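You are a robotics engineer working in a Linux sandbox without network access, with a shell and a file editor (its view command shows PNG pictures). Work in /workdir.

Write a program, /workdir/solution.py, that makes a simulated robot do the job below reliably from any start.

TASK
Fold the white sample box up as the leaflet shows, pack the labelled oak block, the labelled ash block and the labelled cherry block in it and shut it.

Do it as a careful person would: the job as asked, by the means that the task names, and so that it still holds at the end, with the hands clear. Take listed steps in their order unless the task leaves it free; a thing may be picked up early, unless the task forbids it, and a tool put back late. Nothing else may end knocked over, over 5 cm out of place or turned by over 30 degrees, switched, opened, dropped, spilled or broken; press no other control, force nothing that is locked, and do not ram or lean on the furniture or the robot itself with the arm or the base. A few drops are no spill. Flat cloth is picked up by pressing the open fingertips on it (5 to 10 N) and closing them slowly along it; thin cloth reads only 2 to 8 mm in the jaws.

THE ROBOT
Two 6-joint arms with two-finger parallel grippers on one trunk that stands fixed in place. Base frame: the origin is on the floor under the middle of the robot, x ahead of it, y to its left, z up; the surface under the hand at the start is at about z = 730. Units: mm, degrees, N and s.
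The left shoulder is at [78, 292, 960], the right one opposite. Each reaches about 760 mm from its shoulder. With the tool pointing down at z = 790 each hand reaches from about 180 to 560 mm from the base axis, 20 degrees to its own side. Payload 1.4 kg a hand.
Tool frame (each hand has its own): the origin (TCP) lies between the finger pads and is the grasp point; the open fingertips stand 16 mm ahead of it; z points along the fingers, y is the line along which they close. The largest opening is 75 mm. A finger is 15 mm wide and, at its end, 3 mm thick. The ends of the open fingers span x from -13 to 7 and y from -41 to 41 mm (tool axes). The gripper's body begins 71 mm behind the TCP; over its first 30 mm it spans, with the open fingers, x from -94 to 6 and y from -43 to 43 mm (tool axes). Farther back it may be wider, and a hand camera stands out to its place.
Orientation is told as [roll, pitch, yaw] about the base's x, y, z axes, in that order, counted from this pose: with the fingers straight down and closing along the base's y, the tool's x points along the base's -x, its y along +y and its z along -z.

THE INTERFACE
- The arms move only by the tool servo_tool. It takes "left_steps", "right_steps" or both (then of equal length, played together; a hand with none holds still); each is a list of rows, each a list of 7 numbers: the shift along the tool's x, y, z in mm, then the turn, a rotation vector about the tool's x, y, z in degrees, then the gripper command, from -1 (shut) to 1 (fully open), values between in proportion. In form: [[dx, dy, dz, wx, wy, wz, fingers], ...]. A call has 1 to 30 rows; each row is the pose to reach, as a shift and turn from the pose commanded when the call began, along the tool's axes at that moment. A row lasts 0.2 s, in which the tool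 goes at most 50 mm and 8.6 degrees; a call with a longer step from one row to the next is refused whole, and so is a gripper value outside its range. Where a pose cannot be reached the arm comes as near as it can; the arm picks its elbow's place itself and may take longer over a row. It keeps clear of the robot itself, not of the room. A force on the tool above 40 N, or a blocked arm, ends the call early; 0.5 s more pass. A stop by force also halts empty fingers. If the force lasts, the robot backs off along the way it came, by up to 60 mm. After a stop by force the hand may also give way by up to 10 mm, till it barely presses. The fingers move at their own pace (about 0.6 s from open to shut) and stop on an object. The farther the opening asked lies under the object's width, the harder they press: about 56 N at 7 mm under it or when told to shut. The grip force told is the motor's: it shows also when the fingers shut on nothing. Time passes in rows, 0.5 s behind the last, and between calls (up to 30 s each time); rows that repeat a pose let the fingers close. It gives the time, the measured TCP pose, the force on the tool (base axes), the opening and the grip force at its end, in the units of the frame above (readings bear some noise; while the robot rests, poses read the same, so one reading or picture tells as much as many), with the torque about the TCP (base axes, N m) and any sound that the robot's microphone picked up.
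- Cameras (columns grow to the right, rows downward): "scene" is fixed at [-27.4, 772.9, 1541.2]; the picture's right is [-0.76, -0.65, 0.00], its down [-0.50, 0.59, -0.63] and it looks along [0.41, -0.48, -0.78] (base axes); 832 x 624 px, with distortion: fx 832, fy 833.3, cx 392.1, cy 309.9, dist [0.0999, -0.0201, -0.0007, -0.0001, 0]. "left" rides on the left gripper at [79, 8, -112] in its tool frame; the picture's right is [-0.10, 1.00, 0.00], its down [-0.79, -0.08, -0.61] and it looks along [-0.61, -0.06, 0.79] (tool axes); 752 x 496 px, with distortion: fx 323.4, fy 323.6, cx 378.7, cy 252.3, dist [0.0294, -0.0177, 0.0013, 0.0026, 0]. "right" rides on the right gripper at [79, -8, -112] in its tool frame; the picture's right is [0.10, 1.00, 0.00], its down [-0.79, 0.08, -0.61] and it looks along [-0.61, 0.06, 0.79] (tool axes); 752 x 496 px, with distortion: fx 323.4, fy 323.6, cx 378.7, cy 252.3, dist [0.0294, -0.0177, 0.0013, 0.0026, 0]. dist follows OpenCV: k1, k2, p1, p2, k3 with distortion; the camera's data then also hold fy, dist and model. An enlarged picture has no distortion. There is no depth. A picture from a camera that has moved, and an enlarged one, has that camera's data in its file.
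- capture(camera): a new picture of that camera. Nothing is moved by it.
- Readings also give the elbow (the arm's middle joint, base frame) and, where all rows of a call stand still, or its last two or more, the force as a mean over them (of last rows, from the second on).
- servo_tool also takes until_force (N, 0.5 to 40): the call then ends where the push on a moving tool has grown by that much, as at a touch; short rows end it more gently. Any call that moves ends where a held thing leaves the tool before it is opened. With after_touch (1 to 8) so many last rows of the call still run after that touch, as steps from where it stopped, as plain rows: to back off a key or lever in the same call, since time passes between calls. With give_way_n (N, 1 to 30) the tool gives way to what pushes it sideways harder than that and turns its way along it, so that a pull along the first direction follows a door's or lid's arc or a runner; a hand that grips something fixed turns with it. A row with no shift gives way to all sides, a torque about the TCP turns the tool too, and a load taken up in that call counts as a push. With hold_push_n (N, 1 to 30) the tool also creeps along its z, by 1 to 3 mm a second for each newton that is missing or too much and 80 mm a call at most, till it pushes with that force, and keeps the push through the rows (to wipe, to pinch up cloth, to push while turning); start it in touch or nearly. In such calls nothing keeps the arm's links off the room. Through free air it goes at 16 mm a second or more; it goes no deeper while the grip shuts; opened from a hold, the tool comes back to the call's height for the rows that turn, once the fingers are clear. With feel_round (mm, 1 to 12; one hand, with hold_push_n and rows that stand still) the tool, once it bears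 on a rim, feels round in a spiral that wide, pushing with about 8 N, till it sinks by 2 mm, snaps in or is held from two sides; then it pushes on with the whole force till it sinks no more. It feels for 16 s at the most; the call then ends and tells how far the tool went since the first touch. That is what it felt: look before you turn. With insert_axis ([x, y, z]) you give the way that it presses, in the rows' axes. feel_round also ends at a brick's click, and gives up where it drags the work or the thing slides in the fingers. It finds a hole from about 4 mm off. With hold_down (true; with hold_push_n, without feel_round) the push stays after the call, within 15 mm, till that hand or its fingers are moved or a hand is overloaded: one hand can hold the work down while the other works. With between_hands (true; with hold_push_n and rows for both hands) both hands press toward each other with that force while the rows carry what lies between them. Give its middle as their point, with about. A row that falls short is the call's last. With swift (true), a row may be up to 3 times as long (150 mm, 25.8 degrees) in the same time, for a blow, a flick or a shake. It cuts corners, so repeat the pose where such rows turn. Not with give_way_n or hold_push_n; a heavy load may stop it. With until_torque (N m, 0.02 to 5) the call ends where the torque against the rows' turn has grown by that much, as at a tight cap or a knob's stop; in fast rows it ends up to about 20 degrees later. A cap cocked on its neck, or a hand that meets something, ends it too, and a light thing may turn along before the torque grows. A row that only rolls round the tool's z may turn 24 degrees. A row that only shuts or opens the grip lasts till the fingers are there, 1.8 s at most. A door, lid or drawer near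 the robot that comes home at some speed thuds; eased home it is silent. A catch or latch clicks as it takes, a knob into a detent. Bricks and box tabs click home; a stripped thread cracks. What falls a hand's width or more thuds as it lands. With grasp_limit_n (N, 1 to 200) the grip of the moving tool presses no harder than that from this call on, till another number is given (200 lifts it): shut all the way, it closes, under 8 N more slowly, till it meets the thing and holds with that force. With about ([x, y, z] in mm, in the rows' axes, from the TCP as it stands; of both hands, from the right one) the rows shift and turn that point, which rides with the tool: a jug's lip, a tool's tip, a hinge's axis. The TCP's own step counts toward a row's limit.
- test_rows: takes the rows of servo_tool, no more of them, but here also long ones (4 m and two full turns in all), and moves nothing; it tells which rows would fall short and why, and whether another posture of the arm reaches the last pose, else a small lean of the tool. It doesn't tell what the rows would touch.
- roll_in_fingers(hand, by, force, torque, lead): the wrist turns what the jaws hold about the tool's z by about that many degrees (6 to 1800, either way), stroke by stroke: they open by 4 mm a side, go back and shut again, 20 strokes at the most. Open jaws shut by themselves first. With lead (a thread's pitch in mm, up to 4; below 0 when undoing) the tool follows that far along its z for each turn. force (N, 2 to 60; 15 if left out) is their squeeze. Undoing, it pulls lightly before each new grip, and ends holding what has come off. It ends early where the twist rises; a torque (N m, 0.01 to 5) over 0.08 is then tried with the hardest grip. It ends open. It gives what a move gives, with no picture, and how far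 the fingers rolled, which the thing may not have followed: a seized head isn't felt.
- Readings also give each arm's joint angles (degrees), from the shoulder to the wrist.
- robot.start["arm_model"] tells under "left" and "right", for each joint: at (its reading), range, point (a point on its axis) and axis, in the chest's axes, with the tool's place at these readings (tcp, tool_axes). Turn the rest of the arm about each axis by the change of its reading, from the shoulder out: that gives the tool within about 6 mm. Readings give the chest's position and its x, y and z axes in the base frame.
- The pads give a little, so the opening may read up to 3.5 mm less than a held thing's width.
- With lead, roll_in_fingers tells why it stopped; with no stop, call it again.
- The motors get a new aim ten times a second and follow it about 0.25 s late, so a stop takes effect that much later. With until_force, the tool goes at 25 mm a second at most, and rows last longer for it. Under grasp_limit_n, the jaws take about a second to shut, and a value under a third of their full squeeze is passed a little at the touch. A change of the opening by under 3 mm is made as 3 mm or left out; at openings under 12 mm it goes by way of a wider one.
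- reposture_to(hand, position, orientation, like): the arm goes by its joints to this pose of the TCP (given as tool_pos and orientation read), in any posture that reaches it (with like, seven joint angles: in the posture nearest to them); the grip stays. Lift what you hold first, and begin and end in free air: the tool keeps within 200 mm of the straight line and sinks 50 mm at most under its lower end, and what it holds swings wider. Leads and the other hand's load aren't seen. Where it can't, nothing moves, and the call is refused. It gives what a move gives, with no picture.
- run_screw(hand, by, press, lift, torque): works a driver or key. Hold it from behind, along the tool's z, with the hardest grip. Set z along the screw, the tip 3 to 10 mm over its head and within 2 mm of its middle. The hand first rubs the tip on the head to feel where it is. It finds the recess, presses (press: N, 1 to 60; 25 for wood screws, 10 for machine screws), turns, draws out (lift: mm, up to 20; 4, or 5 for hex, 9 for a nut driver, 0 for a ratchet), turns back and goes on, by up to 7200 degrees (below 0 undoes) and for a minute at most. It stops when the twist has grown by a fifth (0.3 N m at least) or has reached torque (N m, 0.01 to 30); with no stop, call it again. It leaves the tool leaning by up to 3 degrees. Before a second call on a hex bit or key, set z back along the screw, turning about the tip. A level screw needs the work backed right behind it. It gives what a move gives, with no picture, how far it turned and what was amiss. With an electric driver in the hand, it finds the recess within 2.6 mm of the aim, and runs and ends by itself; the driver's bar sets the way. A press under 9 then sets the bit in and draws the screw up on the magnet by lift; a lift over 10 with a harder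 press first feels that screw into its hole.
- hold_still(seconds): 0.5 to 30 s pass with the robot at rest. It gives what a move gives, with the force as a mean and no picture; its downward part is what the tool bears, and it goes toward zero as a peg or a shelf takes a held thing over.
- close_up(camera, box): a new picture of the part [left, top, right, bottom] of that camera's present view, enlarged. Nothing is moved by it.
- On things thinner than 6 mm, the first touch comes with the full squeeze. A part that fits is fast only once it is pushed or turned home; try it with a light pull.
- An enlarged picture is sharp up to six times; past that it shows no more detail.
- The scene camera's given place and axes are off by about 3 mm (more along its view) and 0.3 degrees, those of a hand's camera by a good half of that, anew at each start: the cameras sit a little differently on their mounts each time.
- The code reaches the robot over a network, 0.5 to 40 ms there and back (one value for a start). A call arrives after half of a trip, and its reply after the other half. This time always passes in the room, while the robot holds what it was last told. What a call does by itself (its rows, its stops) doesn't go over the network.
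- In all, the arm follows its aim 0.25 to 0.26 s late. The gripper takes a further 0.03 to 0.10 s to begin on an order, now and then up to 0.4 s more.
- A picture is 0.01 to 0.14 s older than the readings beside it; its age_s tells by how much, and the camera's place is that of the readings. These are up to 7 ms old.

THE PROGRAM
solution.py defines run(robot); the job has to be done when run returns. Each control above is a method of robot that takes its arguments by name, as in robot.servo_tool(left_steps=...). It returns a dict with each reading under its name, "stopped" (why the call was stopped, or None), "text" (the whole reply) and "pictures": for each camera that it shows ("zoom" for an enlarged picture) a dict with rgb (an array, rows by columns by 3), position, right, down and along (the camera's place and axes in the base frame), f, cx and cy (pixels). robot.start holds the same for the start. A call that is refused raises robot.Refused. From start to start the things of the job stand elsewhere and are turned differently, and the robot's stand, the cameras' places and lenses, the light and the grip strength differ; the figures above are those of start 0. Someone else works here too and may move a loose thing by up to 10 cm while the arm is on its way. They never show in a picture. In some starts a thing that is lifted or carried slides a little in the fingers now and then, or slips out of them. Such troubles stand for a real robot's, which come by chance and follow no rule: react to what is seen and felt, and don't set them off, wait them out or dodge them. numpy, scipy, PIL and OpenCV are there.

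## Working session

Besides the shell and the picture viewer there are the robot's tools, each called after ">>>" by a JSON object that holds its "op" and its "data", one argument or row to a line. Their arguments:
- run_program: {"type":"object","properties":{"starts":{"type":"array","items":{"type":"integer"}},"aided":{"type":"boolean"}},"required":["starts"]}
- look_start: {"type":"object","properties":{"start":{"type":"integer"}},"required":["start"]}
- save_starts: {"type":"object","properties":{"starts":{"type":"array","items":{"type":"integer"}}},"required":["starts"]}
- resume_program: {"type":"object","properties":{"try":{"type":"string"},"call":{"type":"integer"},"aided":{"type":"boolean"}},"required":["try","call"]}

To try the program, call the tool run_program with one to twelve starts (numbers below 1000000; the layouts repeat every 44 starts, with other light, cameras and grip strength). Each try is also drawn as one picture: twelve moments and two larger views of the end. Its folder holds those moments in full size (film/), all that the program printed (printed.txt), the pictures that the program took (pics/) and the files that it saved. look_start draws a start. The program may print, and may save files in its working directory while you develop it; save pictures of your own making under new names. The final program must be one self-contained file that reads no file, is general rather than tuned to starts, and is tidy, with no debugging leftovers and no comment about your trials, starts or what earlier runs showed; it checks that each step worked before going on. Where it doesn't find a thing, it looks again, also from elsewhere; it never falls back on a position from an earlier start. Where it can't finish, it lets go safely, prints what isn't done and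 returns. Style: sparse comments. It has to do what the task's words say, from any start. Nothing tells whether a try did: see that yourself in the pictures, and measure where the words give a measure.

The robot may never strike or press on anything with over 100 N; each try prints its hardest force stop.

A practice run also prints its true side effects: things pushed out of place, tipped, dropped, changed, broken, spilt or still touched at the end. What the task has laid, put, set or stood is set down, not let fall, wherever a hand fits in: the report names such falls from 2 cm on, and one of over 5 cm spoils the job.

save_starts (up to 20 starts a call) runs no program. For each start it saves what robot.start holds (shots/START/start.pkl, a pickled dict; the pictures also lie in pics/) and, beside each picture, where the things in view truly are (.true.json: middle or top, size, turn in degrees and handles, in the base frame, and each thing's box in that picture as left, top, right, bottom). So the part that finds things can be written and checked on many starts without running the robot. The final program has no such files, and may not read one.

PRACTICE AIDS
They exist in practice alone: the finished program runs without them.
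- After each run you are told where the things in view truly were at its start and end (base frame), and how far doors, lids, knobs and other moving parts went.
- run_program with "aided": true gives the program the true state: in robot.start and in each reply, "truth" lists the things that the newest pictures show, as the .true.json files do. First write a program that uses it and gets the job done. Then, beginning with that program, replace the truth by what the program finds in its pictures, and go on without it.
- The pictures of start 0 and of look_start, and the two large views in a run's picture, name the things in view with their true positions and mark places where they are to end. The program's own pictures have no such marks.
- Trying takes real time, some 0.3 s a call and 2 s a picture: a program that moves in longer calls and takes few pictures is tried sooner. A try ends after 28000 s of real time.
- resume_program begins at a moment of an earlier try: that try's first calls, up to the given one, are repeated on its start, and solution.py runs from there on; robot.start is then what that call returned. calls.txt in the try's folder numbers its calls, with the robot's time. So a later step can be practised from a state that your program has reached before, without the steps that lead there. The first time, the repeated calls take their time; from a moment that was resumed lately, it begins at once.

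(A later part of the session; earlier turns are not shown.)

```bash
cd /workdir; cat src/core.py src/plan.py
```

```text
"""Folds the sample box, packs the three blocks in it and shuts it."""
import re
from collections import Counter, namedtuple
from contextlib import suppress
from itertools import product, takewhile

import cv2
import numpy as np
from scipy.ndimage import map_coordinates
from scipy.spatial.distance import cdist
from scipy.spatial.transform import Rotation

TABLE = 730.0
UP = np.array([0.0, 0.0, 1.0])
NONE = np.zeros(3)


class Trouble(Exception):
    """A step that could not be done."""


class NoWay(Trouble):
    """No clear way was found."""


# ---------------------------------------------------------------- geometry

def vec(*values):
    return np.array(values, float)


def unit(v):
    return np.asarray(v, float) / np.linalg.norm(v)


def rv(degrees):
    return cv2.Rodrigues(np.radians(np.asarray(degrees, float)))[0]


def turn_of(R):
    w = vec(R[2, 1] - R[1, 2], R[0, 2] - R[2, 0], R[1, 0] - R[0, 1]) / 2
    sine, cosine = np.linalg.norm(w), (np.trace(R) - 1) / 2
    if cosine < -0.99:
        return np.degrees(cv2.Rodrigues(np.ascontiguousarray(R))[0].ravel())
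    return np.degrees(w * (np.arctan2(sine, cosine) / sine if sine > 1e-9 else 1.0))


def T(R=np.eye(3), p=NONE):
    M = np.eye(4)
    M[:3, :3] = R
    M[:3, 3] = p
    return M


def inv(M):
    return T(M[:3, :3].T, -M[:3, :3].T @ M[:3, 3])


def apply(M, points):
    return np.asarray(points, float) @ M[:3, :3].T + M[:3, 3]


def about(point, degrees):
    R = rv(degrees)
    return T(R, point - R @ point)


def squared(R):
    U, _, V = np.linalg.svd(R)
    return U @ V


def blend(A, B, share):
    R = A[:3, :3] @ rv(turn_of(A[:3, :3].T @ B[:3, :3]) * share)
    return T(R, A[:3, 3] + (B[:3, 3] - A[:3, 3]) * share)


def gap(A, B):
    return np.linalg.norm(B[:3, 3] - A[:3, 3]), np.linalg.norm(turn_of(A[:3, :3].T @ B[:3, :3]))


def flat_pose(x, y, yaw, z=TABLE):
    return T(rv([0, 0, yaw]), [x, y, z])


def yaw_of(M):
    return np.degrees(np.arctan2(M[1, 0], M[0, 0]))


def wrap(angle, period=360.0):
    return (angle + period / 2) % period - period / 2


def cos(degrees):
    return np.cos(np.radians(degrees))


def sin(degrees):
    return np.sin(np.radians(degrees))


# ---------------------------------------------------------------- the arms

DOWN = np.diag([-1.0, 1.0, -1.0])
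TIP = vec(1.5, 0, 16)
JOINTS = [0, 1, 3, 4, 5, 6]
STIFFNESS = np.radians([80, 80, 80, 10, 10, 10])  # N m per degree
FRICTION = vec(0.25, 1.0, 0.6, 0.5, 0.48, 0.42)  # degrees of lag
SAG = vec(0, 0, -0.3, 0, 0, 0)
GIVE = 0.16  # mm per N that the readings don't show

# A pose of the tool, the force it is to exert at the tool point `at`, and its opening.
Aim = namedtuple('Aim', 'pose force at opening', defaults=(NONE, TIP, None))


def stacked(aims):
    return Aim(*(np.array(column, float) for column in zip(*aims)))


def moved(frame, aim):
    return aim._replace(pose=frame @ aim.pose, force=aim.force @ frame[:3, :3].T)


def lifted(aim, height):
    return aim._replace(pose=T(p=UP * height) @ aim.pose, force=NONE)


def pressing(aim, press, sideways=NONE):
    return aim._replace(pose=T(p=-UP * GIVE * press) @ aim.pose, force=sideways - press * UP)


def placed(point, R, at=TIP):
    return T(R, np.asarray(point, float) - R @ at)


def leaning(heading, lean):
    """Fingers level with each other, pointing down and by `lean` toward the heading."""
    return rv([0, 0, heading]) @ rv([0, -lean, 0]) @ DOWN


def sole(lean):
    return vec(1.5 + 5.5 * np.clip(lean / 5, -1, 1), 0, 16)


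class Kinematics:
    def __init__(self, model, chest):
        self.axes = np.array([unit(a) for a in np.array(model['axis'])[JOINTS]])
        self.points = p = np.array(model['point'])[JOINTS] + chest
        self.zero = np.array(model['at'])[JOINTS]
        self.limits = np.array(model['range'], float)[JOINTS]
        self.tool = T(squared(np.array(model['tool_axes']).T), np.array(model['tcp']) + chest)
        wrist = p[5] + self.axes[5] * ((p[4] - p[5]) @ self.axes[5])
        self.wrist = apply(inv(self.tool), wrist)
        self.lengths = np.linalg.norm([p[2] - p[1], p[3] - p[2], wrist - p[3]], axis=1)
        self.neck = np.linalg.norm((p[1] - p[0])[:2])
        shapes = self.shape(self.pose(self.zero + np.eye(7, 6, -1)))[0]
        self.signs = np.sign(np.diag(shapes[1:] - shapes[0]))
        self.origin = self.zero - self.signs * shapes[0]

    def chain(self, q):
        """The tool's pose, and each joint's axis and a point on it; q may hold many postures."""
        M, axes, points = np.broadcast_to(np.eye(4), q.shape[:-1] + (4, 4)), [], []
        for axis, point, angle in zip(self.axes, self.points, (q - self.zero).T):
            axes.append(M[..., :3, :3] @ axis)
            points.append(M[..., :3, :3] @ point + M[..., :3, 3])
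            K = np.zeros((4, 4))
            K[:3] = np.c_[np.cross(np.eye(3), axis), np.cross(point, axis)]
            M = M @ (np.eye(4) + np.multiply.outer(sin(angle), K) + np.multiply.outer(1 - cos(angle), K @ K))
        return M @ self.tool, np.stack(axes, -2), np.stack(points, -2)

    def pose(self, q):
        return self.chain(q)[0]

    def torques(self, q, force, at):
        M, axes, points = self.chain(q)
        point = (M[..., :3, :3] @ at[..., None])[..., 0] + M[..., :3, 3]
        return (np.cross(axes, point[..., None, :] - points) * force[..., None, :]).sum(-1) / 1000

    def shape(self, poses):
        """For many poses at once: the links' angles, the reach left, and shoulder, elbow and wrist points."""
        upper, fore, hand = self.lengths
        x, z = poses[:, :3, 0], poses[:, :3, 2]
        wrist = poses[:, :3, :3] @ self.wrist + poses[:, :3, 3]
        heading = np.arctan2(*(wrist - self.points[0])[:, 1::-1].T)
        out = np.c_[np.cos(heading), np.sin(heading), 0 * heading]

        def ray(rise):
            return out * np.cos(rise)[:, None] + UP * np.sin(rise)[:, None]
        shoulder = vec(*self.points[0][:2], self.points[1][2]) + self.neck * out
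        pitch = np.arctan2((z * out).sum(1), -z[:, 2]) - np.pi / 2
        knuckle = wrist - hand * ray(pitch)
        d = knuckle - shoulder
        span = np.linalg.norm(d, axis=1)
        rise = np.arctan2(d[:, 2], (d * out).sum(1)) + np.arccos(
            np.clip((upper ** 2 + span ** 2 - fore ** 2) / (2 * upper * span), -1, 1))
        bend = np.arccos(np.clip((span ** 2 - upper ** 2 - fore ** 2) / (2 * upper * fore), -1, 1))
        across = ray(pitch + np.pi / 2)
        sway = np.arcsin(np.clip((z * np.cross(UP, out)).sum(1), -1, 1))
        roll = np.arctan2((np.cross(x, across) * z).sum(1), -(x * across).sum(1))
        angles = np.degrees(np.c_[heading, rise, bend, rise - bend - pitch, sway, roll])
        return angles, upper + fore - span, (shoulder, shoulder + upper * ray(rise), knuckle, wrist, across)

    def inverse(self, poses):
        """Joint angles for each pose, and the degrees left to the nearest limit."""
        angles, reach, _ = self.shape(poses)
        q = self.origin + self.signs * angles
        slack = np.minimum(q - self.limits[:, 0], self.limits[:, 1] - q).min(1)
        return q, np.minimum(slack, reach / 2 - 1)


class Arm:
    """Plans in true coordinates and makes up for joint offsets, friction and softness."""

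    def __init__(self, cell, hand):
        start = cell.robot.start
        self.cell, self.hand = cell, hand
        self.kin = Kinematics(start['arm_model'][hand], vec(0, 0, round(start['chest position'][2])))
        self.offset, self.bias, self.lag = np.zeros(6), SAG, FRICTION.copy()
        self.opening, self.adrift, self.laden = self.read('opening'), False, False
        self.rest, self.brace, self.floor = vec(-15, -5, 95, 70, 90, 0), None, 0.0
        self.mount = inv(self.kin.pose(self.joints())) @ camera_pose(start['pictures'][hand])
        self.restart()

    def read(self, name):
        return self.cell.reply[f'{self.hand}_{name}']

    def joints(self):
        return np.array(self.read('joint angles'))[JOINTS]

    def read_pose(self):
        roll, pitch, yaw = self.read('orientation')
        return T(rv([0, 0, yaw]) @ rv([0, pitch, 0]) @ rv([roll, 0, 0]) @ DOWN, self.read('tool_pos'))

    def restart(self):
        self.sent, self.q = self.read_pose(), self.joints()
        self.side, self.torque, self.force = np.zeros(6), np.zeros(6), NONE

    def pose(self):
        return self.kin.pose(self.joints() + self.offset)

    def goal(self):
        return self.kin.pose(self.q + self.offset)

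    def command(self, q, torque):
        self.side = np.clip(self.side + (q - self.q) / 0.05, -1, 1)
        self.q, self.torque = q, torque
        row = {self: (self.kin.pose(q + self.bias + self.lag * self.side + torque / STIFFNESS), self.opening)}
        if self.brace:
            arm, hold = self.brace
            row.update(arm.command(arm.q, arm.kin.torques(arm.q, hold.force - self.force * (0.5, 0.5, 0), hold.at)))
        return row

    def reaches(self, aim):
        return self.kin.inverse(aim.pose[None])[1][0] > -4

    def solve(self, pose):
        return self.kin.inverse(pose[None])[0][0] - self.offset

    def row(self, aim):
        q, self.force = self.solve(aim.pose), aim.force
        return self.command(q, self.kin.torques(q, aim.force, aim.at))

    def move(self, *aims, step=30.0, turn=6.0, hold=0, ease=False, **options):
        """Goes through the aims in straight lines, as far as the arm reaches."""
        rows, reached = [], list(takewhile(self.reaches, aims))
        for aim in reached:
            A, B, torque, force = self.goal() @ T(p=aim.at), aim.pose @ T(p=aim.at), self.torque, self.force
            change = np.abs(self.kin.torques(self.q, aim.force, aim.at) - torque).max()
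            count = int(np.ceil(max(*np.divide(gap(A, B), (step, turn)), change / 0.7, 1.0) - 0.01))
            self.opening = self.opening if aim.opening is None else aim.opening
            shares = np.arange(1, count + 1) / count
            if ease and aim is aims[-1]:
                shares = np.r_[shares[:-1], 1 - vec(0.45, 0.15, 0.03, 0) / count]
            for share in shares:
                q = self.solve(blend(A, B, share) @ T(p=-aim.at))
                self.force = force + share * (aim.force - force)
                rows.append(self.command(q, torque + share * (self.kin.torques(q, aim.force, aim.at) - torque)))
        if rows:
            self.send(rows + rows[-1:] * hold, **options)
        if len(reached) < len(aims):
            raise Trouble('a pose is out of the %s arm\'s reach' % self.hand)

    def follow(self, aims, limit=8.0, gain=0.7, **options):
        """Goes from aim to aim against a load, adding what force it takes to stay on the way."""
        extra = NONE
        for aim in aims:
            self.move(aim._replace(force=aim.force + extra), **options)
            SPY.watch and told(SPY.watch, 'step %s' % (aim.force + extra).round(1), True)  #D
            levers = self.kin.torques(self.q, np.eye(3), aim.at)
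            give = levers / STIFFNESS @ levers.T * np.radians(1000) + GIVE * np.eye(3)
            extra = extra + gain * np.linalg.solve(give, apply(aim.pose, aim.at) - apply(self.pose(), aim.at))
            extra = extra * min(1, limit / np.linalg.norm(extra))

    def swing(self, *stops, pace=7.0):
        rows = []
        for q in stops:
            start = self.q
            count = int(np.ceil(max(np.abs((q - start) / [0.8, 0.8, 1, 1, 1, 1.2]).max() / pace, 1)))
            rows += [self.command(start + (q - start) * (i + 1) / count, np.zeros(6)) for i in range(count)]
        self.send(rows, grasp_limit_n=200)

    def grip(self, opening, hold=0, **options):
        self.opening = opening
        self.send([self.command(self.q, self.torque)] * (1 + hold), **options)

    def settle(self, within=1.5):
        """In free air, corrects what the readings say is left of the way."""
        for _ in range(2):
            shift, turn = gap(self.pose() @ T(p=TIP), self.goal() @ T(p=TIP))
            if shift < within and turn < 0.4 * within:
                return
            error = np.clip(self.q - self.joints(), -1.2, 1.2)
            before = self.bias + self.lag * self.side
            self.side = np.where(np.abs(error) > 0.25, np.sign(error), self.side)
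            self.bias = np.clip(self.bias + 0.5 * error, -1.2, 1.2)
            after = self.bias + self.lag * self.side
            self.send([{self: (self.kin.pose(self.q + before + (after - before) * share), self.opening)}
                       for share in (0.55, 0.8, 0.93, 1.0)])

    def send(self, rows, **options):
        """Each row tells the pose to command and the opening, for this arm and for one that braces it."""
        arms, again, stride = list(rows[0]), 0, 49.0
        while rows:
            steps, last = [], {arm: arm.sent for arm in arms}
            for row in rows:
                count = int(max(max(np.divide(gap(last[arm], row[arm][0]), (stride, 8.4))) for arm in arms)) + 1
                steps += [{arm: (blend(last[arm], row[arm][0], (i + 1) / count), row[arm][1]) for arm in arms}
                          for i in range(count)]
                last = {arm: row[arm][0] for arm in arms}
            tables, rows = {}, steps[30:]
            for arm in arms:
                back, table = inv(arm.sent), tables.setdefault(arm.hand + '_steps', [])
                for arm.sent, opening in (step[arm] for step in steps[:30]):
                    D = back @ arm.sent
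                    table.append([float(x) for x in (*D[:3, 3], *turn_of(D[:3, :3]), np.clip(opening / 37.5 - 1, -1, 1))])
            reply = self.cell.order('servo_tool', **tables, **options)
            short = [float(mm) + 4 * float(degrees)
                     for mm, degrees in re.findall(r'short by ([\d.]+) mm and ([\d.]+) degrees', reply['text'])]
            for arm in arms:
                arm.adrift |= bool(short)
            if reply['stopped']:
                for arm in self.cell.arms.values():
                    arm.sent, arm.adrift = arm.read_pose(), True
            # A pad that merely comes off the card stops the call too; the push is then built up again gently.
            parted = re.search(r'row (\d+).*left the tool', reply['stopped'] or '')
            if parted and not self.laden and again < 4:
                rows, again, stride = steps[max(int(parted.group(1)) - 2, 0):], again + 1, 10.0
            elif reply['stopped'] or max(short, default=0) > 12 or 'would meet' in reply['text']:
                for arm in arms:
                    arm.restart()
                raise Trouble('the %s arm was stopped' % self.hand)

    def anchor(self):
        """In free air after a stop: commands a known pose, from which the rows count again."""
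        R = self.sent[:3, :3] @ DOWN
        angles = np.degrees([np.arctan2(R[2, 1], R[2, 2]), -np.arcsin(R[2, 0]), np.arctan2(R[1, 0], R[0, 0])])
        with suppress(self.cell.robot.Refused):
            self.cell.order('reposture_to', hand=self.hand, position=self.sent[:3, 3].tolist(), orientation=angles.tolist(),
                            like=list(self.read('joint angles')))
            self.adrift, self.bias = False, SAG

# ---------------------------------------------------------------- keeping clear

# Balls in tool axes (x, y, z, radius); a finger's y counts outward from its pad.
FINGER = np.array([(1.5, 1, 10, 6), (-3, 3, -3, 9), (-3, 4, -20, 11), (-22, 4, -14, 9), (-5, 9, -42, 14),
                   (-42, 7, -36, 13), (-30, 12, -56, 15), (-66, 10, -52, 13), (-89, 14, -64, 15), (-44, 12, -74, 15),
                   (-3, 15, -57, 13)])
HOUSING = np.array([(x, y, -75, 22) for x in (-10, -44, -78) for y in (-24, 24)]
                   + [(-44, 0, z, 33) for z in (-112, -145, -175)]
                   + [(5, 0, -122, 13), (32, 0, -122, 12), (58, 0, -122, 12), (87, 0, -123, 19)])
HAND = np.r_[FINGER, FINGER * vec(1, -1, 1, 1), HOUSING][:, :3]
SPREAD = np.outer(np.repeat([0.5, -0.5, 0], [len(FINGER), len(FINGER), len(HOUSING)]), [0, 1, 0])
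RADII = np.r_[FINGER[:, 3], FINGER[:, 3], HOUSING[:, 3], 34, 36, 36, 44, 42, 42, 42, 42, 46, 42, 42]
BERTH = RADII + np.r_[np.zeros(len(HAND) + 3), 0, 8, 16, 26, 36, 45, 45, 45]  # what the other arm has to keep off
TIPS = [0, 1, len(FINGER), len(FINGER) + 1]
PLATFORM = vec(-300, -440, 795), vec(175, 440, 868)


def balls(arm, poses, opening):
    """Centres of the balls that cover the arm, for each pose."""
    own = HAND + np.multiply.outer(opening, SPREAD)
    shoulder, elbow, knuckle, wrist, across = arm.kin.shape(poses)[2]
    links = ([wrist + 74 * across, (2 * wrist + knuckle) / 3 + 66 * across, (2 * wrist + knuckle) / 3 - 10 * across]
             + [knuckle + (elbow - knuckle) * k for k in np.linspace(0, 1, 6)]
             + [elbow + (shoulder - elbow) * k for k in (0.25, 0.5)])
    return np.concatenate([own @ poses[:, :3, :3].transpose(0, 2, 1) + poses[:, None, :3, 3], np.stack(links, 1)], 1)


def outside(points, low, high):
    d = np.maximum(low - points, points - high)
    return np.linalg.norm(np.maximum(d, 0), axis=-1) + np.minimum(d.max(-1), 0)


def apart(centres, points):
    """For each set of balls, its distance from the points."""
    return (cdist(centres.reshape(-1, 3), points).min(1).reshape(len(centres), -1) - RADII).min(1)


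def between(centres, others):
    """For each set of balls, its distance from all sets of the other arm."""
    distances = cdist(centres.reshape(-1, 3), others.reshape(-1, 3)) - np.tile(BERTH, len(others))
    return (distances.min(1).reshape(len(centres), -1) - BERTH).min(1)


def bulk(arm, q=None):
    """The arm's balls in that posture, or as it stands."""
    return balls(arm, arm.kin.pose((arm.q if q is None else q) + arm.offset)[None], arm.opening)


def body_room(arm, centres):
    """How far the balls are from the robot's platform, and the hand from its own shoulder and upper arm."""
    hand, shoulder = centres[:, :len(HAND)], arm.kin.points[0] * (1, 1, 0)
    own = np.concatenate([centres[:, -2:], np.broadcast_to(shoulder + np.outer((890, 960), UP), (len(centres), 2, 3))], 1)
    near = np.linalg.norm(hand[:, :, None] - own[:, None], axis=-1) - RADII[:len(HAND), None] - (42, 42, 58, 70)
    return np.minimum((outside(centres, *PLATFORM) - RADII).min(1), near.min((1, 2)))


def room(cell, arm, poses, opening, at_block=False):
    """For each pose, how far the arm is from its limits and from the fixed things."""
    centres = balls(arm, poses, opening)
    margins = [2 * arm.kin.inverse(poses)[1], body_room(arm, centres),
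               np.delete(centres[..., 2] - RADII - TABLE, TIPS, 1).min(1) * 3]
    if not at_block:
        # A finger that came down on card beyond the table's edge would tip the box off.
        margins.append(np.maximum(centres[:, TIPS, 0] - cell.table_edge - 15, 4 * (centres[:, TIPS, 2] - TABLE - 23)).min(1))
    for name, (frame, low, high) in cell.obstacles.items():
        if not (at_block and name == 'board'):
            margins.append((outside(apply(inv(frame), centres), low, high) - RADII).min(1))
    return np.min(margins, 0)


def loaded(cell, arm, aims):
    """Room for the stacked aims and for the poses commanded to exert their forces, and how far those lead."""
    q = arm.kin.inverse(aims.pose)[0] - arm.offset
    led = arm.kin.pose(q + arm.kin.torques(q, aims.force, aims.at) / STIFFNESS)
    centres = balls(arm, led, aims.opening)
    margin = np.min([room(cell, arm, aims.pose, aims.opening), 4 * arm.kin.inverse(led)[1] + 4, body_room(arm, centres)], 0)
    return margin, centres, np.linalg.norm(led[:, :3, 3] - aims.pose[:, :3, 3], axis=1)


def backed(pose, distance):
    return pose @ T(p=-UP * distance)


def raised(pose, height):
    return T(p=UP * max(0.0, TABLE + height - apply(pose, TIP)[2])) @ pose


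def way_room(cell, arm, stops, others):
    """The least room on a way that goes by the joints from stop to stop."""
    q = np.concatenate([np.linspace(a, b, int(np.abs(b - a).max() / 3) + 2)[1:] for a, b in zip(stops, stops[1:])])
    poses = arm.kin.pose(q + arm.offset)
    centres = balls(arm, poses, arm.opening)
    return min(room(cell, arm, poses, arm.opening).min(), apart(centres, cell.card()).min(),
               centres[:, TIPS, 2].min() - TABLE - 12, between(centres, others).min() - 8)


def posture(arm, pose):
    (q,), (slack,) = arm.kin.inverse(pose[None])
    return q - arm.offset if slack > -1 else None


def route(cell, arm, start, end, others):
    """The shortest way between two postures that is clear, and by how much it has less room than its ends allow."""
    here, there = arm.kin.pose(np.array([start, end]) + arm.offset)
    ways, dice = [[start, end]], np.random.default_rng(cell.failures.total())
    for height in (90, 140, 200):
        for stops in ((raised(here, height), raised(there, height)), (backed(here, height - 50), backed(there, height - 50))):
            ways.append([start, *(q for q in (posture(arm, pose) for pose in stops) if q is not None), end])
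    for i in range(120):
        way = ways[1 + i % 6]
        middle = (way[1] + way[-2] + arm.rest * i / 60) / (2 + i / 60) + dice.normal(0, 8 + i / 6, 6)
        if np.all(np.abs(middle - arm.kin.limits.mean(1)) < np.ptp(arm.kin.limits, axis=1) / 2 - 4):
            ways.append([start, way[1], middle, way[-2], end])
    enough = min(16.0, way_room(cell, arm, [end, end], others) - 2, way_room(cell, arm, [start, start], others) - 2)
    margins = []
    for i, way in enumerate(ways):
        margins.append(way_room(cell, arm, way, others))
        if max(margins) >= enough - i / 25:
            break
    best = int(np.argmax(margins))
    return ways[best][1:], enough - margins[best] if margins[best] > min(enough - 5, 0) else np.inf


def convoy(cell, *orders):
    """Each order lists the arms that move in turn, with their postures; plays the first order that is clear."""
    options = []
    for order in orders:
        at, legs, lack = {arm: arm.q for arm in cell.arms.values()}, [], 0.0
        for arm, end in order:
            if end is None:
                raise NoWay('a pose is out of reach')
            others = bulk(cell.other(arm), at[cell.other(arm)])
            if between(bulk(arm, end), others)[0] < 0:
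                lack = np.inf
            if lack < np.inf and np.abs(end - at[arm]).max() > 0.2:
                stops, short = route(cell, arm, at[arm], end, others)
                at[arm], legs, lack = end, legs + [(arm, stops)], max(lack, short)
        options.append((lack, legs))
        if lack < 5:
            break
    lack, legs = min(options, key=lambda option: option[0])
    if lack == np.inf:
        raise NoWay('there is no clear way')
    for arm, stops in legs:
        if arm.adrift:
            arm.anchor()
        arm.swing(*stops)


def travel(cell, arm, pose):
    convoy(cell, [(arm, posture(arm, pose))])


def retreat(cell, arm, distance):
    """Draws the hand back and up, by the line that has most room; it leans on the way if it must."""
    here, others, options = arm.goal(), bulk(cell.other(arm)), []
    across = unit(np.cross(here[:3, 3] - arm.kin.points[0], UP))
    for lean, upward in product((0, 20, -20), (0.5, 0.0, 1.0)):
        way = unit(upward * UP - (1 - upward) * here[:3, 2]) * distance
        poses = np.array([T(p=way * share) @ about(apply(here, TIP), across * lean * share) @ here
                          for share in np.linspace(0, 1, 9)])
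        margin = np.minimum(room(cell, arm, poses, arm.opening), between(balls(arm, poses, arm.opening), others) - 4)
        count = np.argmax(np.r_[margin < min(margin[0], 2) - 1, True])
        options.append((count - abs(lean) / 15, poses[count - 1]))
    arm.move(Aim(max(options, key=lambda option: option[0])[1]), step=15)


def park(cell, arm):
    other = cell.other(arm)
    convoy(cell, [(arm, arm.rest)], [(other, other.rest), (arm, arm.rest)])


def bring(cell, arm, aim, *later):
    """To the aim, with the other arm sent to rest if it is in the way there or at the later aims."""
    arm.opening = aim.opening
    other, aims = cell.other(arm), stacked([aim, *later])
    centres = np.r_[balls(arm, aims.pose, aims.opening), loaded(cell, arm, aims)[1]]
    go, yields = (arm, posture(arm, aim.pose)), (other, other.rest)
    orders = [go], [yields, go], [(arm, arm.rest), yields, go]
    convoy(cell, *orders[int(between(centres, bulk(other)).min() < 30):])


def bring_both(cell, arm, aim, others_aim):
    other = cell.other(arm)
    arm.opening, other.opening = aim.opening, others_aim.opening
    one, two = (arm, posture(arm, aim.pose)), (other, posture(other, others_aim.pose))
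    rests = (other, other.rest), (arm, arm.rest)
    convoy(cell, [one, two], [two, one], [rests[0], one, two], [rests[1], two, one], [*rests, two, one], [*rests[::-1], one, two])
```

```bash
cd /workdir; L=$(grep -n "ck 1254" runs/097_start51/log.txt | head -1 | cut -d: -f1); echo $L; sed -n "$((L-1)),$((L+50))p" runs/097_start51/log.txt | cut -c1-400; cat src/dbg.py
```

```text
# ---------------------------------------------------------------- dev harness
import pickle, os, time, traceback, resource
np.set_printoptions(suppress=True,linewidth=170,precision=1)
TN={'front wall':'front','wall top':'top','inner wall':'inner','back wall':'back','lid':'lid','lid flap':'tuck'}
for w,t in(('left','-'),('right','+')): TN.update({w+' side':'side'+t,w+' front ear':'front ear'+t,w+' back ear':'back ear'+t,w+' lid wing':'wing'+t})
short=lambda n:n.replace('front ear','fe').replace('back ear','be')
class Spy:
    def __init__(s,robot):
        s.r=robot; s.start=robot.start; s.Refused=robot.Refused; s.log=[]; s.n=0; s.pic=0; s.ang={}; s.said={}; s.box=None; s.pic0=0; s.blocks={}; s.t=0; s.aided='truth' in robot.start; s.ck={}; s.step=0; s.watch=None
    def __getattr__(s,name):
        def call(**kw):
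            r=getattr(s.r,name)(**kw); s.n+=1; s.t=r.get('time',s.t); s.pic+=bool(r.get('pictures'))
            if r.get('pictures'):
                for t in r.get('truth') or []:
                    n=t['name'].replace('white sample box ','')
                    if n in TN: s.ang[TN[n]]=t['now']
                    if n=='white sample box': s.box=t
                    if 'block' in n: s.blocks[n[9:-6]]=t
            d={k:v for k,v in r.items() if k not in('pictures','text')}; d['kind']=name+' '+kw.get('camera',''); d['n']=s.n; d['pic']=s.pic
            d['arms']={h:{k:np.copy(v) for k,v in vars(a).items() if k in('offset','bias','opening','sent','q','side','torque','force')} for h,a in s.cell.arms.items()}
            d['box']=s.cell.box.copy(); d['angles']=dict(s.cell.angles); d['mount']={k:v.copy() for k,v in s.cell.mount_errors.items()}; s.log.append(d)
            if r.get('stopped') or r.get('heard'): note('  !!',(r.get('stopped') or '')[:75],r.get('heard') or '')
            m=re.search(r'.{0,60}(would meet|short by).{0,110}',r.get('text') or '')
            if m: note('  !!',m[0])
            return r
        return call
SPY=None; LOG=open('log.txt','w'); T0=time.time()
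def note(*a): print(SPY.n if SPY else 0,*a,file=LOG,flush=True)
def changes():
    new={n:round(v) for n,v in SPY.ang.items() if abs(v-SPY.said.get(n,0))>1.6}; SPY.said.update(new); b=SPY.box
    bb=b and (*map(round,b['centre'][:2]),round(b['yaw']),b['tilt']); old=SPY.said.get(0,(0,0,0,0)); ch=bb and np.abs(np.subtract(bb,old)).max()>1
    if ch: SPY.said[0]=bb
    return ' '.join(f'{short(n)}={v}' for n,v in new.items())+(' box%s'%(bb,) if ch else '')
def peek(c,cam='scene'):
    c.zoom() if cam=='scene' else c.robot.capture(camera=cam); note('   peek p%d'%SPY.pic,changes())
def told(w,tag,pic=False):
    if pic and SPY.aided: w.cell.zoom() if pic=='scene' else w.cell.robot.capture(camera=w.arm.hand)
    note('  ',tag,'g',w.arm.read('opening'),w.arm.read('grasp_force'),*([np.round(w.tip(),1),np.round(w.tip(-1),1)] if hasattr(w,'tip') else []),('p%d '%SPY.pic+changes()) if pic and SPY.aided else '')
def boxerr(c):
    b=SPY.box
    return np.r_[c.box[:2,3]-b['centre'][:2],yaw_of(c.box)-b['yaw']] if b else np.r_[c.box[:2,3],yaw_of(c.box)]
def report(c,views,worked,doubts):
    f,sh=support(c,views); tb=lambda n:bend_of(SPY.ang,n) if n in SPY.ang and (n!='inner' or 'top' in SPY.ang) else None
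    bad=' '.join(f'{short(n)}:{bend_of(c.angles,n):.0f}/{tb(n):.0f}' for n in CREASES if n!='top' and tb(n) is not None and abs(bend_of(c.angles,n)-tb(n))>5)
    note(f'check p{SPY.pic} t{SPY.t:.0f} sup {f:.0f} {sh:.2f} err',boxerr(c),' '.join(f'{short(n)}~{bend_of(c.angles,n):.1f}+-{doubts[n]:.1f}' for n in worked),'|',changes(),'BAD '+bad if bad else '')
def glanced(c,views,last):
    D=inv(last)@c.box; note('  glance p%d'%SPY.pic,np.r_[D[:2,3],yaw_of(D)],'sup %.0f %.2f'%support(c,views[:1]))
def calibrated(c,views,frame,score):
    note('calibrated',[v.name[0] for v in views].count('l'),[v.name[0] for v in views].count('r'),'err',boxerr(c),'leaflet',frame[:2,3],round(score),'slip',np.round(np.std([v.slip for v in views if v.arm],0),2).tolist(),'min share %.2f'%min(support(c,[v])[1] for v in views))
    for h,a in c.arms.items(): note('  ',h,a.offset,c.mount_errors[h])
def spotted(c,view,blocks):
    def e(b):
        t=min(SPY.blocks.items(),key=lambda t:np.linalg.norm(b.pose[:2,3]-t[1]['centre'][:2]),default=None)
        return (t[0],b.pose[:3,3]-t[1]['centre'],round(wrap(yaw_of(b.pose)-t[1]['yaw']))) if t else (b.pose[:3,3],round(yaw_of(b.pose)))
    note('  blocks p%d'%SPY.pic,*[x for b in blocks for x in (b.name,*e(b),'m%.0f'%b.misfit,';')])
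def tell(c,ch):
    w=ch.work; note('DO',type(w).__name__,getattr(w,'name',''),w.arm.hand,[float(x) for x in w.key[2:]],'score',round(ch.score),*[x for h in ch.holds for x in ('hold',apply(h.pose,h.at)[:2],h.pose[:3,2],h.force[2].round())],'at',np.r_[c.box[:2,3],yaw_of(c.box)].round())
def checkpoint(c):
    SPY.ck[SPY.n]=pickle.dumps(dict(cell={k:v for k,v in vars(c).items() if k not in('robot','arms','failures','chosen')},arms={h:{k:v for k,v in vars(a).items() if k not in('cell','kin','brace')} for h,a in c.arms.items()},step=SPY.step,pic=SPY.pic))
    note('-- ck')
    if LIMIT and SPY.n>LIMIT: raise KeyError('limit')
def stage(c,steps):
    SPY.step=len(STEPS)-STEPS.index(steps[0]); note('==',steps[0][0],'t%.0f'%SPY.t,'cpu%.0f wall%.0f'%(time.process_time(),time.time()-T0)); checkpoint(c)
def begin(robot,steps):
    global SPY,RESUME
    SPY=Spy(robot)
    if isinstance(RESUME,list):
        def off(r):
            L=[x for x in pickle.load(open(f'/workdir/runs/{r[0]}/log.pkl','rb')) if x['n']<=r[1] and 'time' in x]; return abs(L[-1]['time']-robot.start['time'])+np.abs(np.subtract(L[-1]['right_tool_pos'],robot.start['right_tool_pos'])).sum()
        RESUME=min(RESUME,key=off)
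    if RESUME:
        old=pickle.load(open(f'/workdir/runs/{RESUME[0]}/ck.pkl','rb')); SPY.start=old['start']; SPY.n=RESUME[1]; SPY.ck={k:v for k,v in old['ck'].items() if k<=SPY.n}; st=pickle.loads(old['ck'][SPY.n])
    c=SPY.cell=Cell(SPY)
    if RESUME:
        vars(c).update(st['cell']); steps=steps[RESUME[2] if len(RESUME)>2 else -st['step']:]
        for h,a in c.arms.items(): vars(a).update(st['arms'][h])
    if STOP: steps=steps[:len(steps)-(len(STEPS)-STOP)]
    return c,steps
def finish(c):
    peek(c); note('END t%.0f cpu%.0f wall%.0f mem%d'%(SPY.t,time.process_time(),time.time()-T0,resource.getrusage(0).ru_maxrss/1000))
_run=run
def run(robot):
    try: _run(robot)
    except Exception: note(traceback.format_exc()); print(traceback.format_exc()[-600:])
    finally:
        pickle.dump(SPY.log,open('log.pkl','wb')); pickle.dump(dict(start=SPY.start,ck=SPY.ck),open('ck.pkl','wb'))
RESUME=None; STOP=0; LIMIT=0; ABORTS={}; TRUST=False
def sabotage(height):
    if not ABORTS or getattr(SPY.cell,'spoilt',0): return
    p=np.array(SPY.start['left_tool_pos']); k=min(ABORTS,key=lambda k:np.abs(p[:2]-k).sum())
    if height<ABORTS[k]: SPY.cell.spoilt=1; raise Trouble('ABORT at %.0f'%height)
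def trust(c):
    if TRUST and SPY.aided and c.failures: c.angles.update({n:SPY.ang[n] for n in family('front')})sed: invalid option -- '1'
Usage: sed [OPTION]... {script-only-if-no-other-script} [input-file]...

  -n, --quiet, --silent
                 suppress automatic printing of pattern space
      --debug
                 annotate program execution
  -e script, --expression=script
                 add the script to the commands to be executed
  -f script-file, --file=script-file
                 add the contents of script-file to the commands to be executed
  --follow-symlinks
                 follow symlinks when processing in place
  -i[SUFFIX], --in-place[=SUFFIX]
                 edit files in place (makes backup if SUFFIX supplied)
  -l N, --line-length=N
                 specify the desired line-wrap length for the 'l' command
  --posix
                 disable all GNU extensions.
  -E, -r, --regexp-extended
                 use extended regular expressions in the script
                 (for portability use POSIX -E).
  -s, --separate
                 consider files as separate rather than as a single,
                 continuous long stream.
      --sandbox
                 operate in sandbox mode (disable e/r/w commands).
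  -u, --unbuffered
                 load minimal amounts of data from the input files and flush
                 the output buffers more often
  -z, --null-data
                 separate lines by NUL characters
      --help     display this help and exit
      --version  output version information and exit

If no -e, --expression, -f, or --file option is given, then the first
non-option argument is taken as the sed script to interpret.  All
remaining arguments are names of input files; if no input files are
specified, then the standard input is read.

GNU sed home page: <https://www.gnu.org/software/sed/>.
General help using GNU software: <https://www.gnu.org/gethelp/>.
```

```bash
cd /workdir; awk '$1>=1224 && $1<=1340' runs/097_start51/log.txt | cut -c1-330 | head -60; echo ......; awk '$1>=1440 && $1<=1600' runs/097_start51/log.txt | cut -c1-330 | head -40
```

```text
1224   blocks p344 cherry cherry [-3.6 -1.7 -1.5] 0 m3 ; oak oak [-3.7 -1.3 -1.5] 0 m3 ; ash ash [-2.3 -1.4 -1.5] -1 m3 ;
1224 == shutting the lid t2071 cpu214 wall2659
1224 -- ck
1224 -- ck
1224 DO Lift  left [-1.0, 8.0] score 14 hold [ 25.  -83.2] [-0.2  0.  -1. ] -5.0 at [329.  28. -27.]
1230   glance p346 [-2.4 -3.6  0.3] sup 67 0.86
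1236   glance p348 [ 1.5  2.4 -0.7] sup 131 0.89
1241    wing g 2.7 16.5 
1243    up g 2.7 14.4 p349 top=88 back=78 wing-=81 lid=5 box(330, 25, -26, 1)
1254 check p352 t2125 sup 675 0.76 err [-3.   0.6  0. ] back~30.4+-0.9 lid~1.5+-1.1 | top=86 inner=93 back=32 wing-=57 lid=0 
1254 -- ck
1254 DO Push  left [-1.0, -36.0] score 19 hold [ 55.  -83.2] [ 0.  0. -1.] -5.0 hold [ 45.  -69.4] [-0.3  0.6 -0.8] -1.0 at [327.  26. -26.]
1259   glance p354 [-0.3 -3.1 -0.2] sup 69 0.90
1265   glance p356 [ 0.8  2.3 -0.2] sup 63 0.92
1268    over g 74.1 0.5 p357 back=91 lid=23 box(330, 23, -26, 0)
1275    squeezed g 74.9 3.7 p358 inner=95 wing-=102 lid=18 box(324, 6, -23, 0)
1277    inside g 74.9 3.8 p359 wing-=108 lid=52 tuck=111 wing+=25 box(326, 4, -24, 0)
1278   !! stopped in row 5 (right hand): the held thing left the tool; the commanded  
1280    loose g 74.1 0.1 p360 back=89 wing-=87 lid=54 tuck=102 wing+=29 box(336, -9, -16, 0)
1287    propped g 74.1 0.1 p361 back=79 wing-=66 lid=51 wing+=-90 box(270, -94, 1, 0)
1288   !! stopped in row 14 (right hand): the force on the tool passed its limit at 4 
1288 TROUBLE the left arm was stopped
1289    peek p362 top=75 inner=104 wing-=59 box(275, -95, 0, 0)
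1303 check p365 t2203 sup 168 0.47 err [-4.6 -7.4  4.1] back~19.1+-1.5 lid~52.0+-1.7 | back=42 wing-=62 lid=25 wing+=-52 box(270, -102, -4, 0) BAD back:19/42 lid:52/25 tuck:80/102 wing+:88/-52 wing-:88/62
1309 check p368 t2243 sup 606 0.65 err [-3.4 -1.1  0.3] back~39.4+-0.7 lid~27.7+-0.9 |  BAD wing+:88/-52 wing-:88/62
1315 check p371 t2279 sup 313 0.73 err [-2.  -1.3  0.6] back~39.9+-1.3 lid~27.7+-1.4 tuck~100.8+-0.9 wing+~135.2+-10.0 wing-~42.3+-10.0 |  BAD wing+:135/-52 wing-:42/62
1322 check p374 t2297 sup 694 0.72 err [-2.6 -1.6  0.4] back~39.4+-0.8 lid~28.2+-0.8 tuck~101.4+-0.6 wing+~131.1+-4.0 wing-~64.0+-1.4 |  BAD wing+:131/-52
1322 -- ck
1322    searched 28 20 (array([330., 100.]), -18)
1322   carry right side+ (35, 1, 30) 21 1.0
1324   !! ch, approached as far as the arm can: row 4 (row 4: the arm would meet the robot's body; short by 9.0 mm and 4.0 degrees)
1324 TROUBLE the right arm was stopped
1325    peek p375 
1330 check p378 t2320 sup 346 0.66 err [-5.1 -2.  -0.2] side+~87.0+-0.0 side-~96.0+-0.0 |  BAD wing+:130/-52 side-:96/88
1334   !! ch, approached as far as the arm can: row 1 (row 1: the arm would meet the robot's body; short by 7.0 mm and 0.0 degrees)
1338 check p381 t2350 sup 680 0.67 err [-2.8 -1.5  0.4] side+~90.0+-0.0 side-~96.0+-0.0 |  BAD wing+:130/-52 side-:96/88
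1338    searched 28 20 (array([330., 100.]), -18)
1338   carry right side+ (35, 1, 30) 21 1.0
......
1440 check p420 t2775 sup 579 0.72 err [-3.4  0.1 -0. ] side+~90.0+-0.0 side-~90.0+-0.0 |  box(338, 30, -27, 0) BAD wing+:22/-52
1440 DO Push  left [-1.0, -24.0] score 22 hold [ 25.  -83.2] [-0.2  0.  -1. ] -5.0 hold [ 45.  -69.4] [-0.3  0.6 -0.8] -1.0 at [335.  30. -27.]
1445   glance p422 [-0.5 -2.7  0.1] sup 59 0.82
1451   glance p424 [-0.1 -0.8 -0. ] sup 100 0.76
1454    over g 74.1 0.8 p425 back=81 lid=40
1463    squeezed g 74.5 3.2 p426 back=79 wing-=108 lid=42 box(342, 26, -24, 1)
1465    inside g 74.5 2.5 p427 side-=92 be-=105 wing-=121 lid=64 box(346, 24, -25, 0)
1467    loose g 74.1 0.6 p428 be-=96 wing-=90 box(345, 28, -24, 0)
1473    propped g 74.1 0.0 p429 back=90
1475    entered g 74.1 0.0 p430 wing-=88 lid=86
1477    lag -6.8
1478    lag -2.5
1479    lag 0.7
1480    lag 1.7
1482    pressed g 73.7 0.2 p431 lid=92 wing+=-73
1489 check p434 t2853 sup 369 0.63 err [-2.8 -1.3  0.1] back~89.5+-1.2 lid~84.7+-0.8 | back=88 lid=90 wing+=-53 BAD lid:85/90 wing+:88/-53 be-:90/96
1495 check p437 t2882 sup 697 0.68 err [-2.4 -0.7  0.6] back~89.5+-0.8 lid~101.3+-1.1 |  BAD lid:101/90 wing+:88/-53 be-:90/96
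1500 check p440 t2922 sup 438 0.67 err [-1.9 -0.8  0.7] back~90.0+-1.0 lid~86.4+-0.9 |  BAD wing+:88/-53 be-:90/96
1506 check p443 t2950 sup 723 0.69 err [-2.3 -0.6  0.7] back~89.8+-0.7 lid~100.7+-0.9 |  BAD lid:101/90 wing+:88/-53 be-:90/96
1509   blocks p444
1512    peek p445 
1512 END t2992 cpu874 wall4141 mem440
```

```bash
cd /workdir; cat tools/pics.py; python tools/pics.py 097_start51 357 358 359 360 361 362; ls view | tail -5
```

```text
# montage of the n-th pictures of a run: python3 tools/pics.py run_start n n ...  -> view/a.png
import sys,glob
from PIL import Image
fs=sorted((f for f in glob.glob(f'/workdir/runs/{sys.argv[1]}/pics/*.png') if not f.split('/')[-1].startswith('000')),key=lambda f:int(f.split('/')[-1].split('_')[0]))
import pickle; off=len(fs)-pickle.load(open(f'/workdir/runs/{sys.argv[1]}/log.pkl','rb'))[-1]['pic']
ns=[int(n)+off for n in sys.argv[2:]]; w,h=(640,424) if len(ns)>1 else (900,600); W=Image.new('RGB',(w*min(2,len(ns)),h*((len(ns)+1)//2)))
for i,n in enumerate(ns): im=Image.open(fs[n-1]).convert('RGB'); k=min(w/im.width,h/im.height); W.paste(im.resize((int(im.width*k),int(im.height*k))),(w*(i%2),h*(i//2)))
W.save('/workdir/view/a.png')
m2.jpg
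m3.jpg
s1.png
s2.png
sheet.png
```

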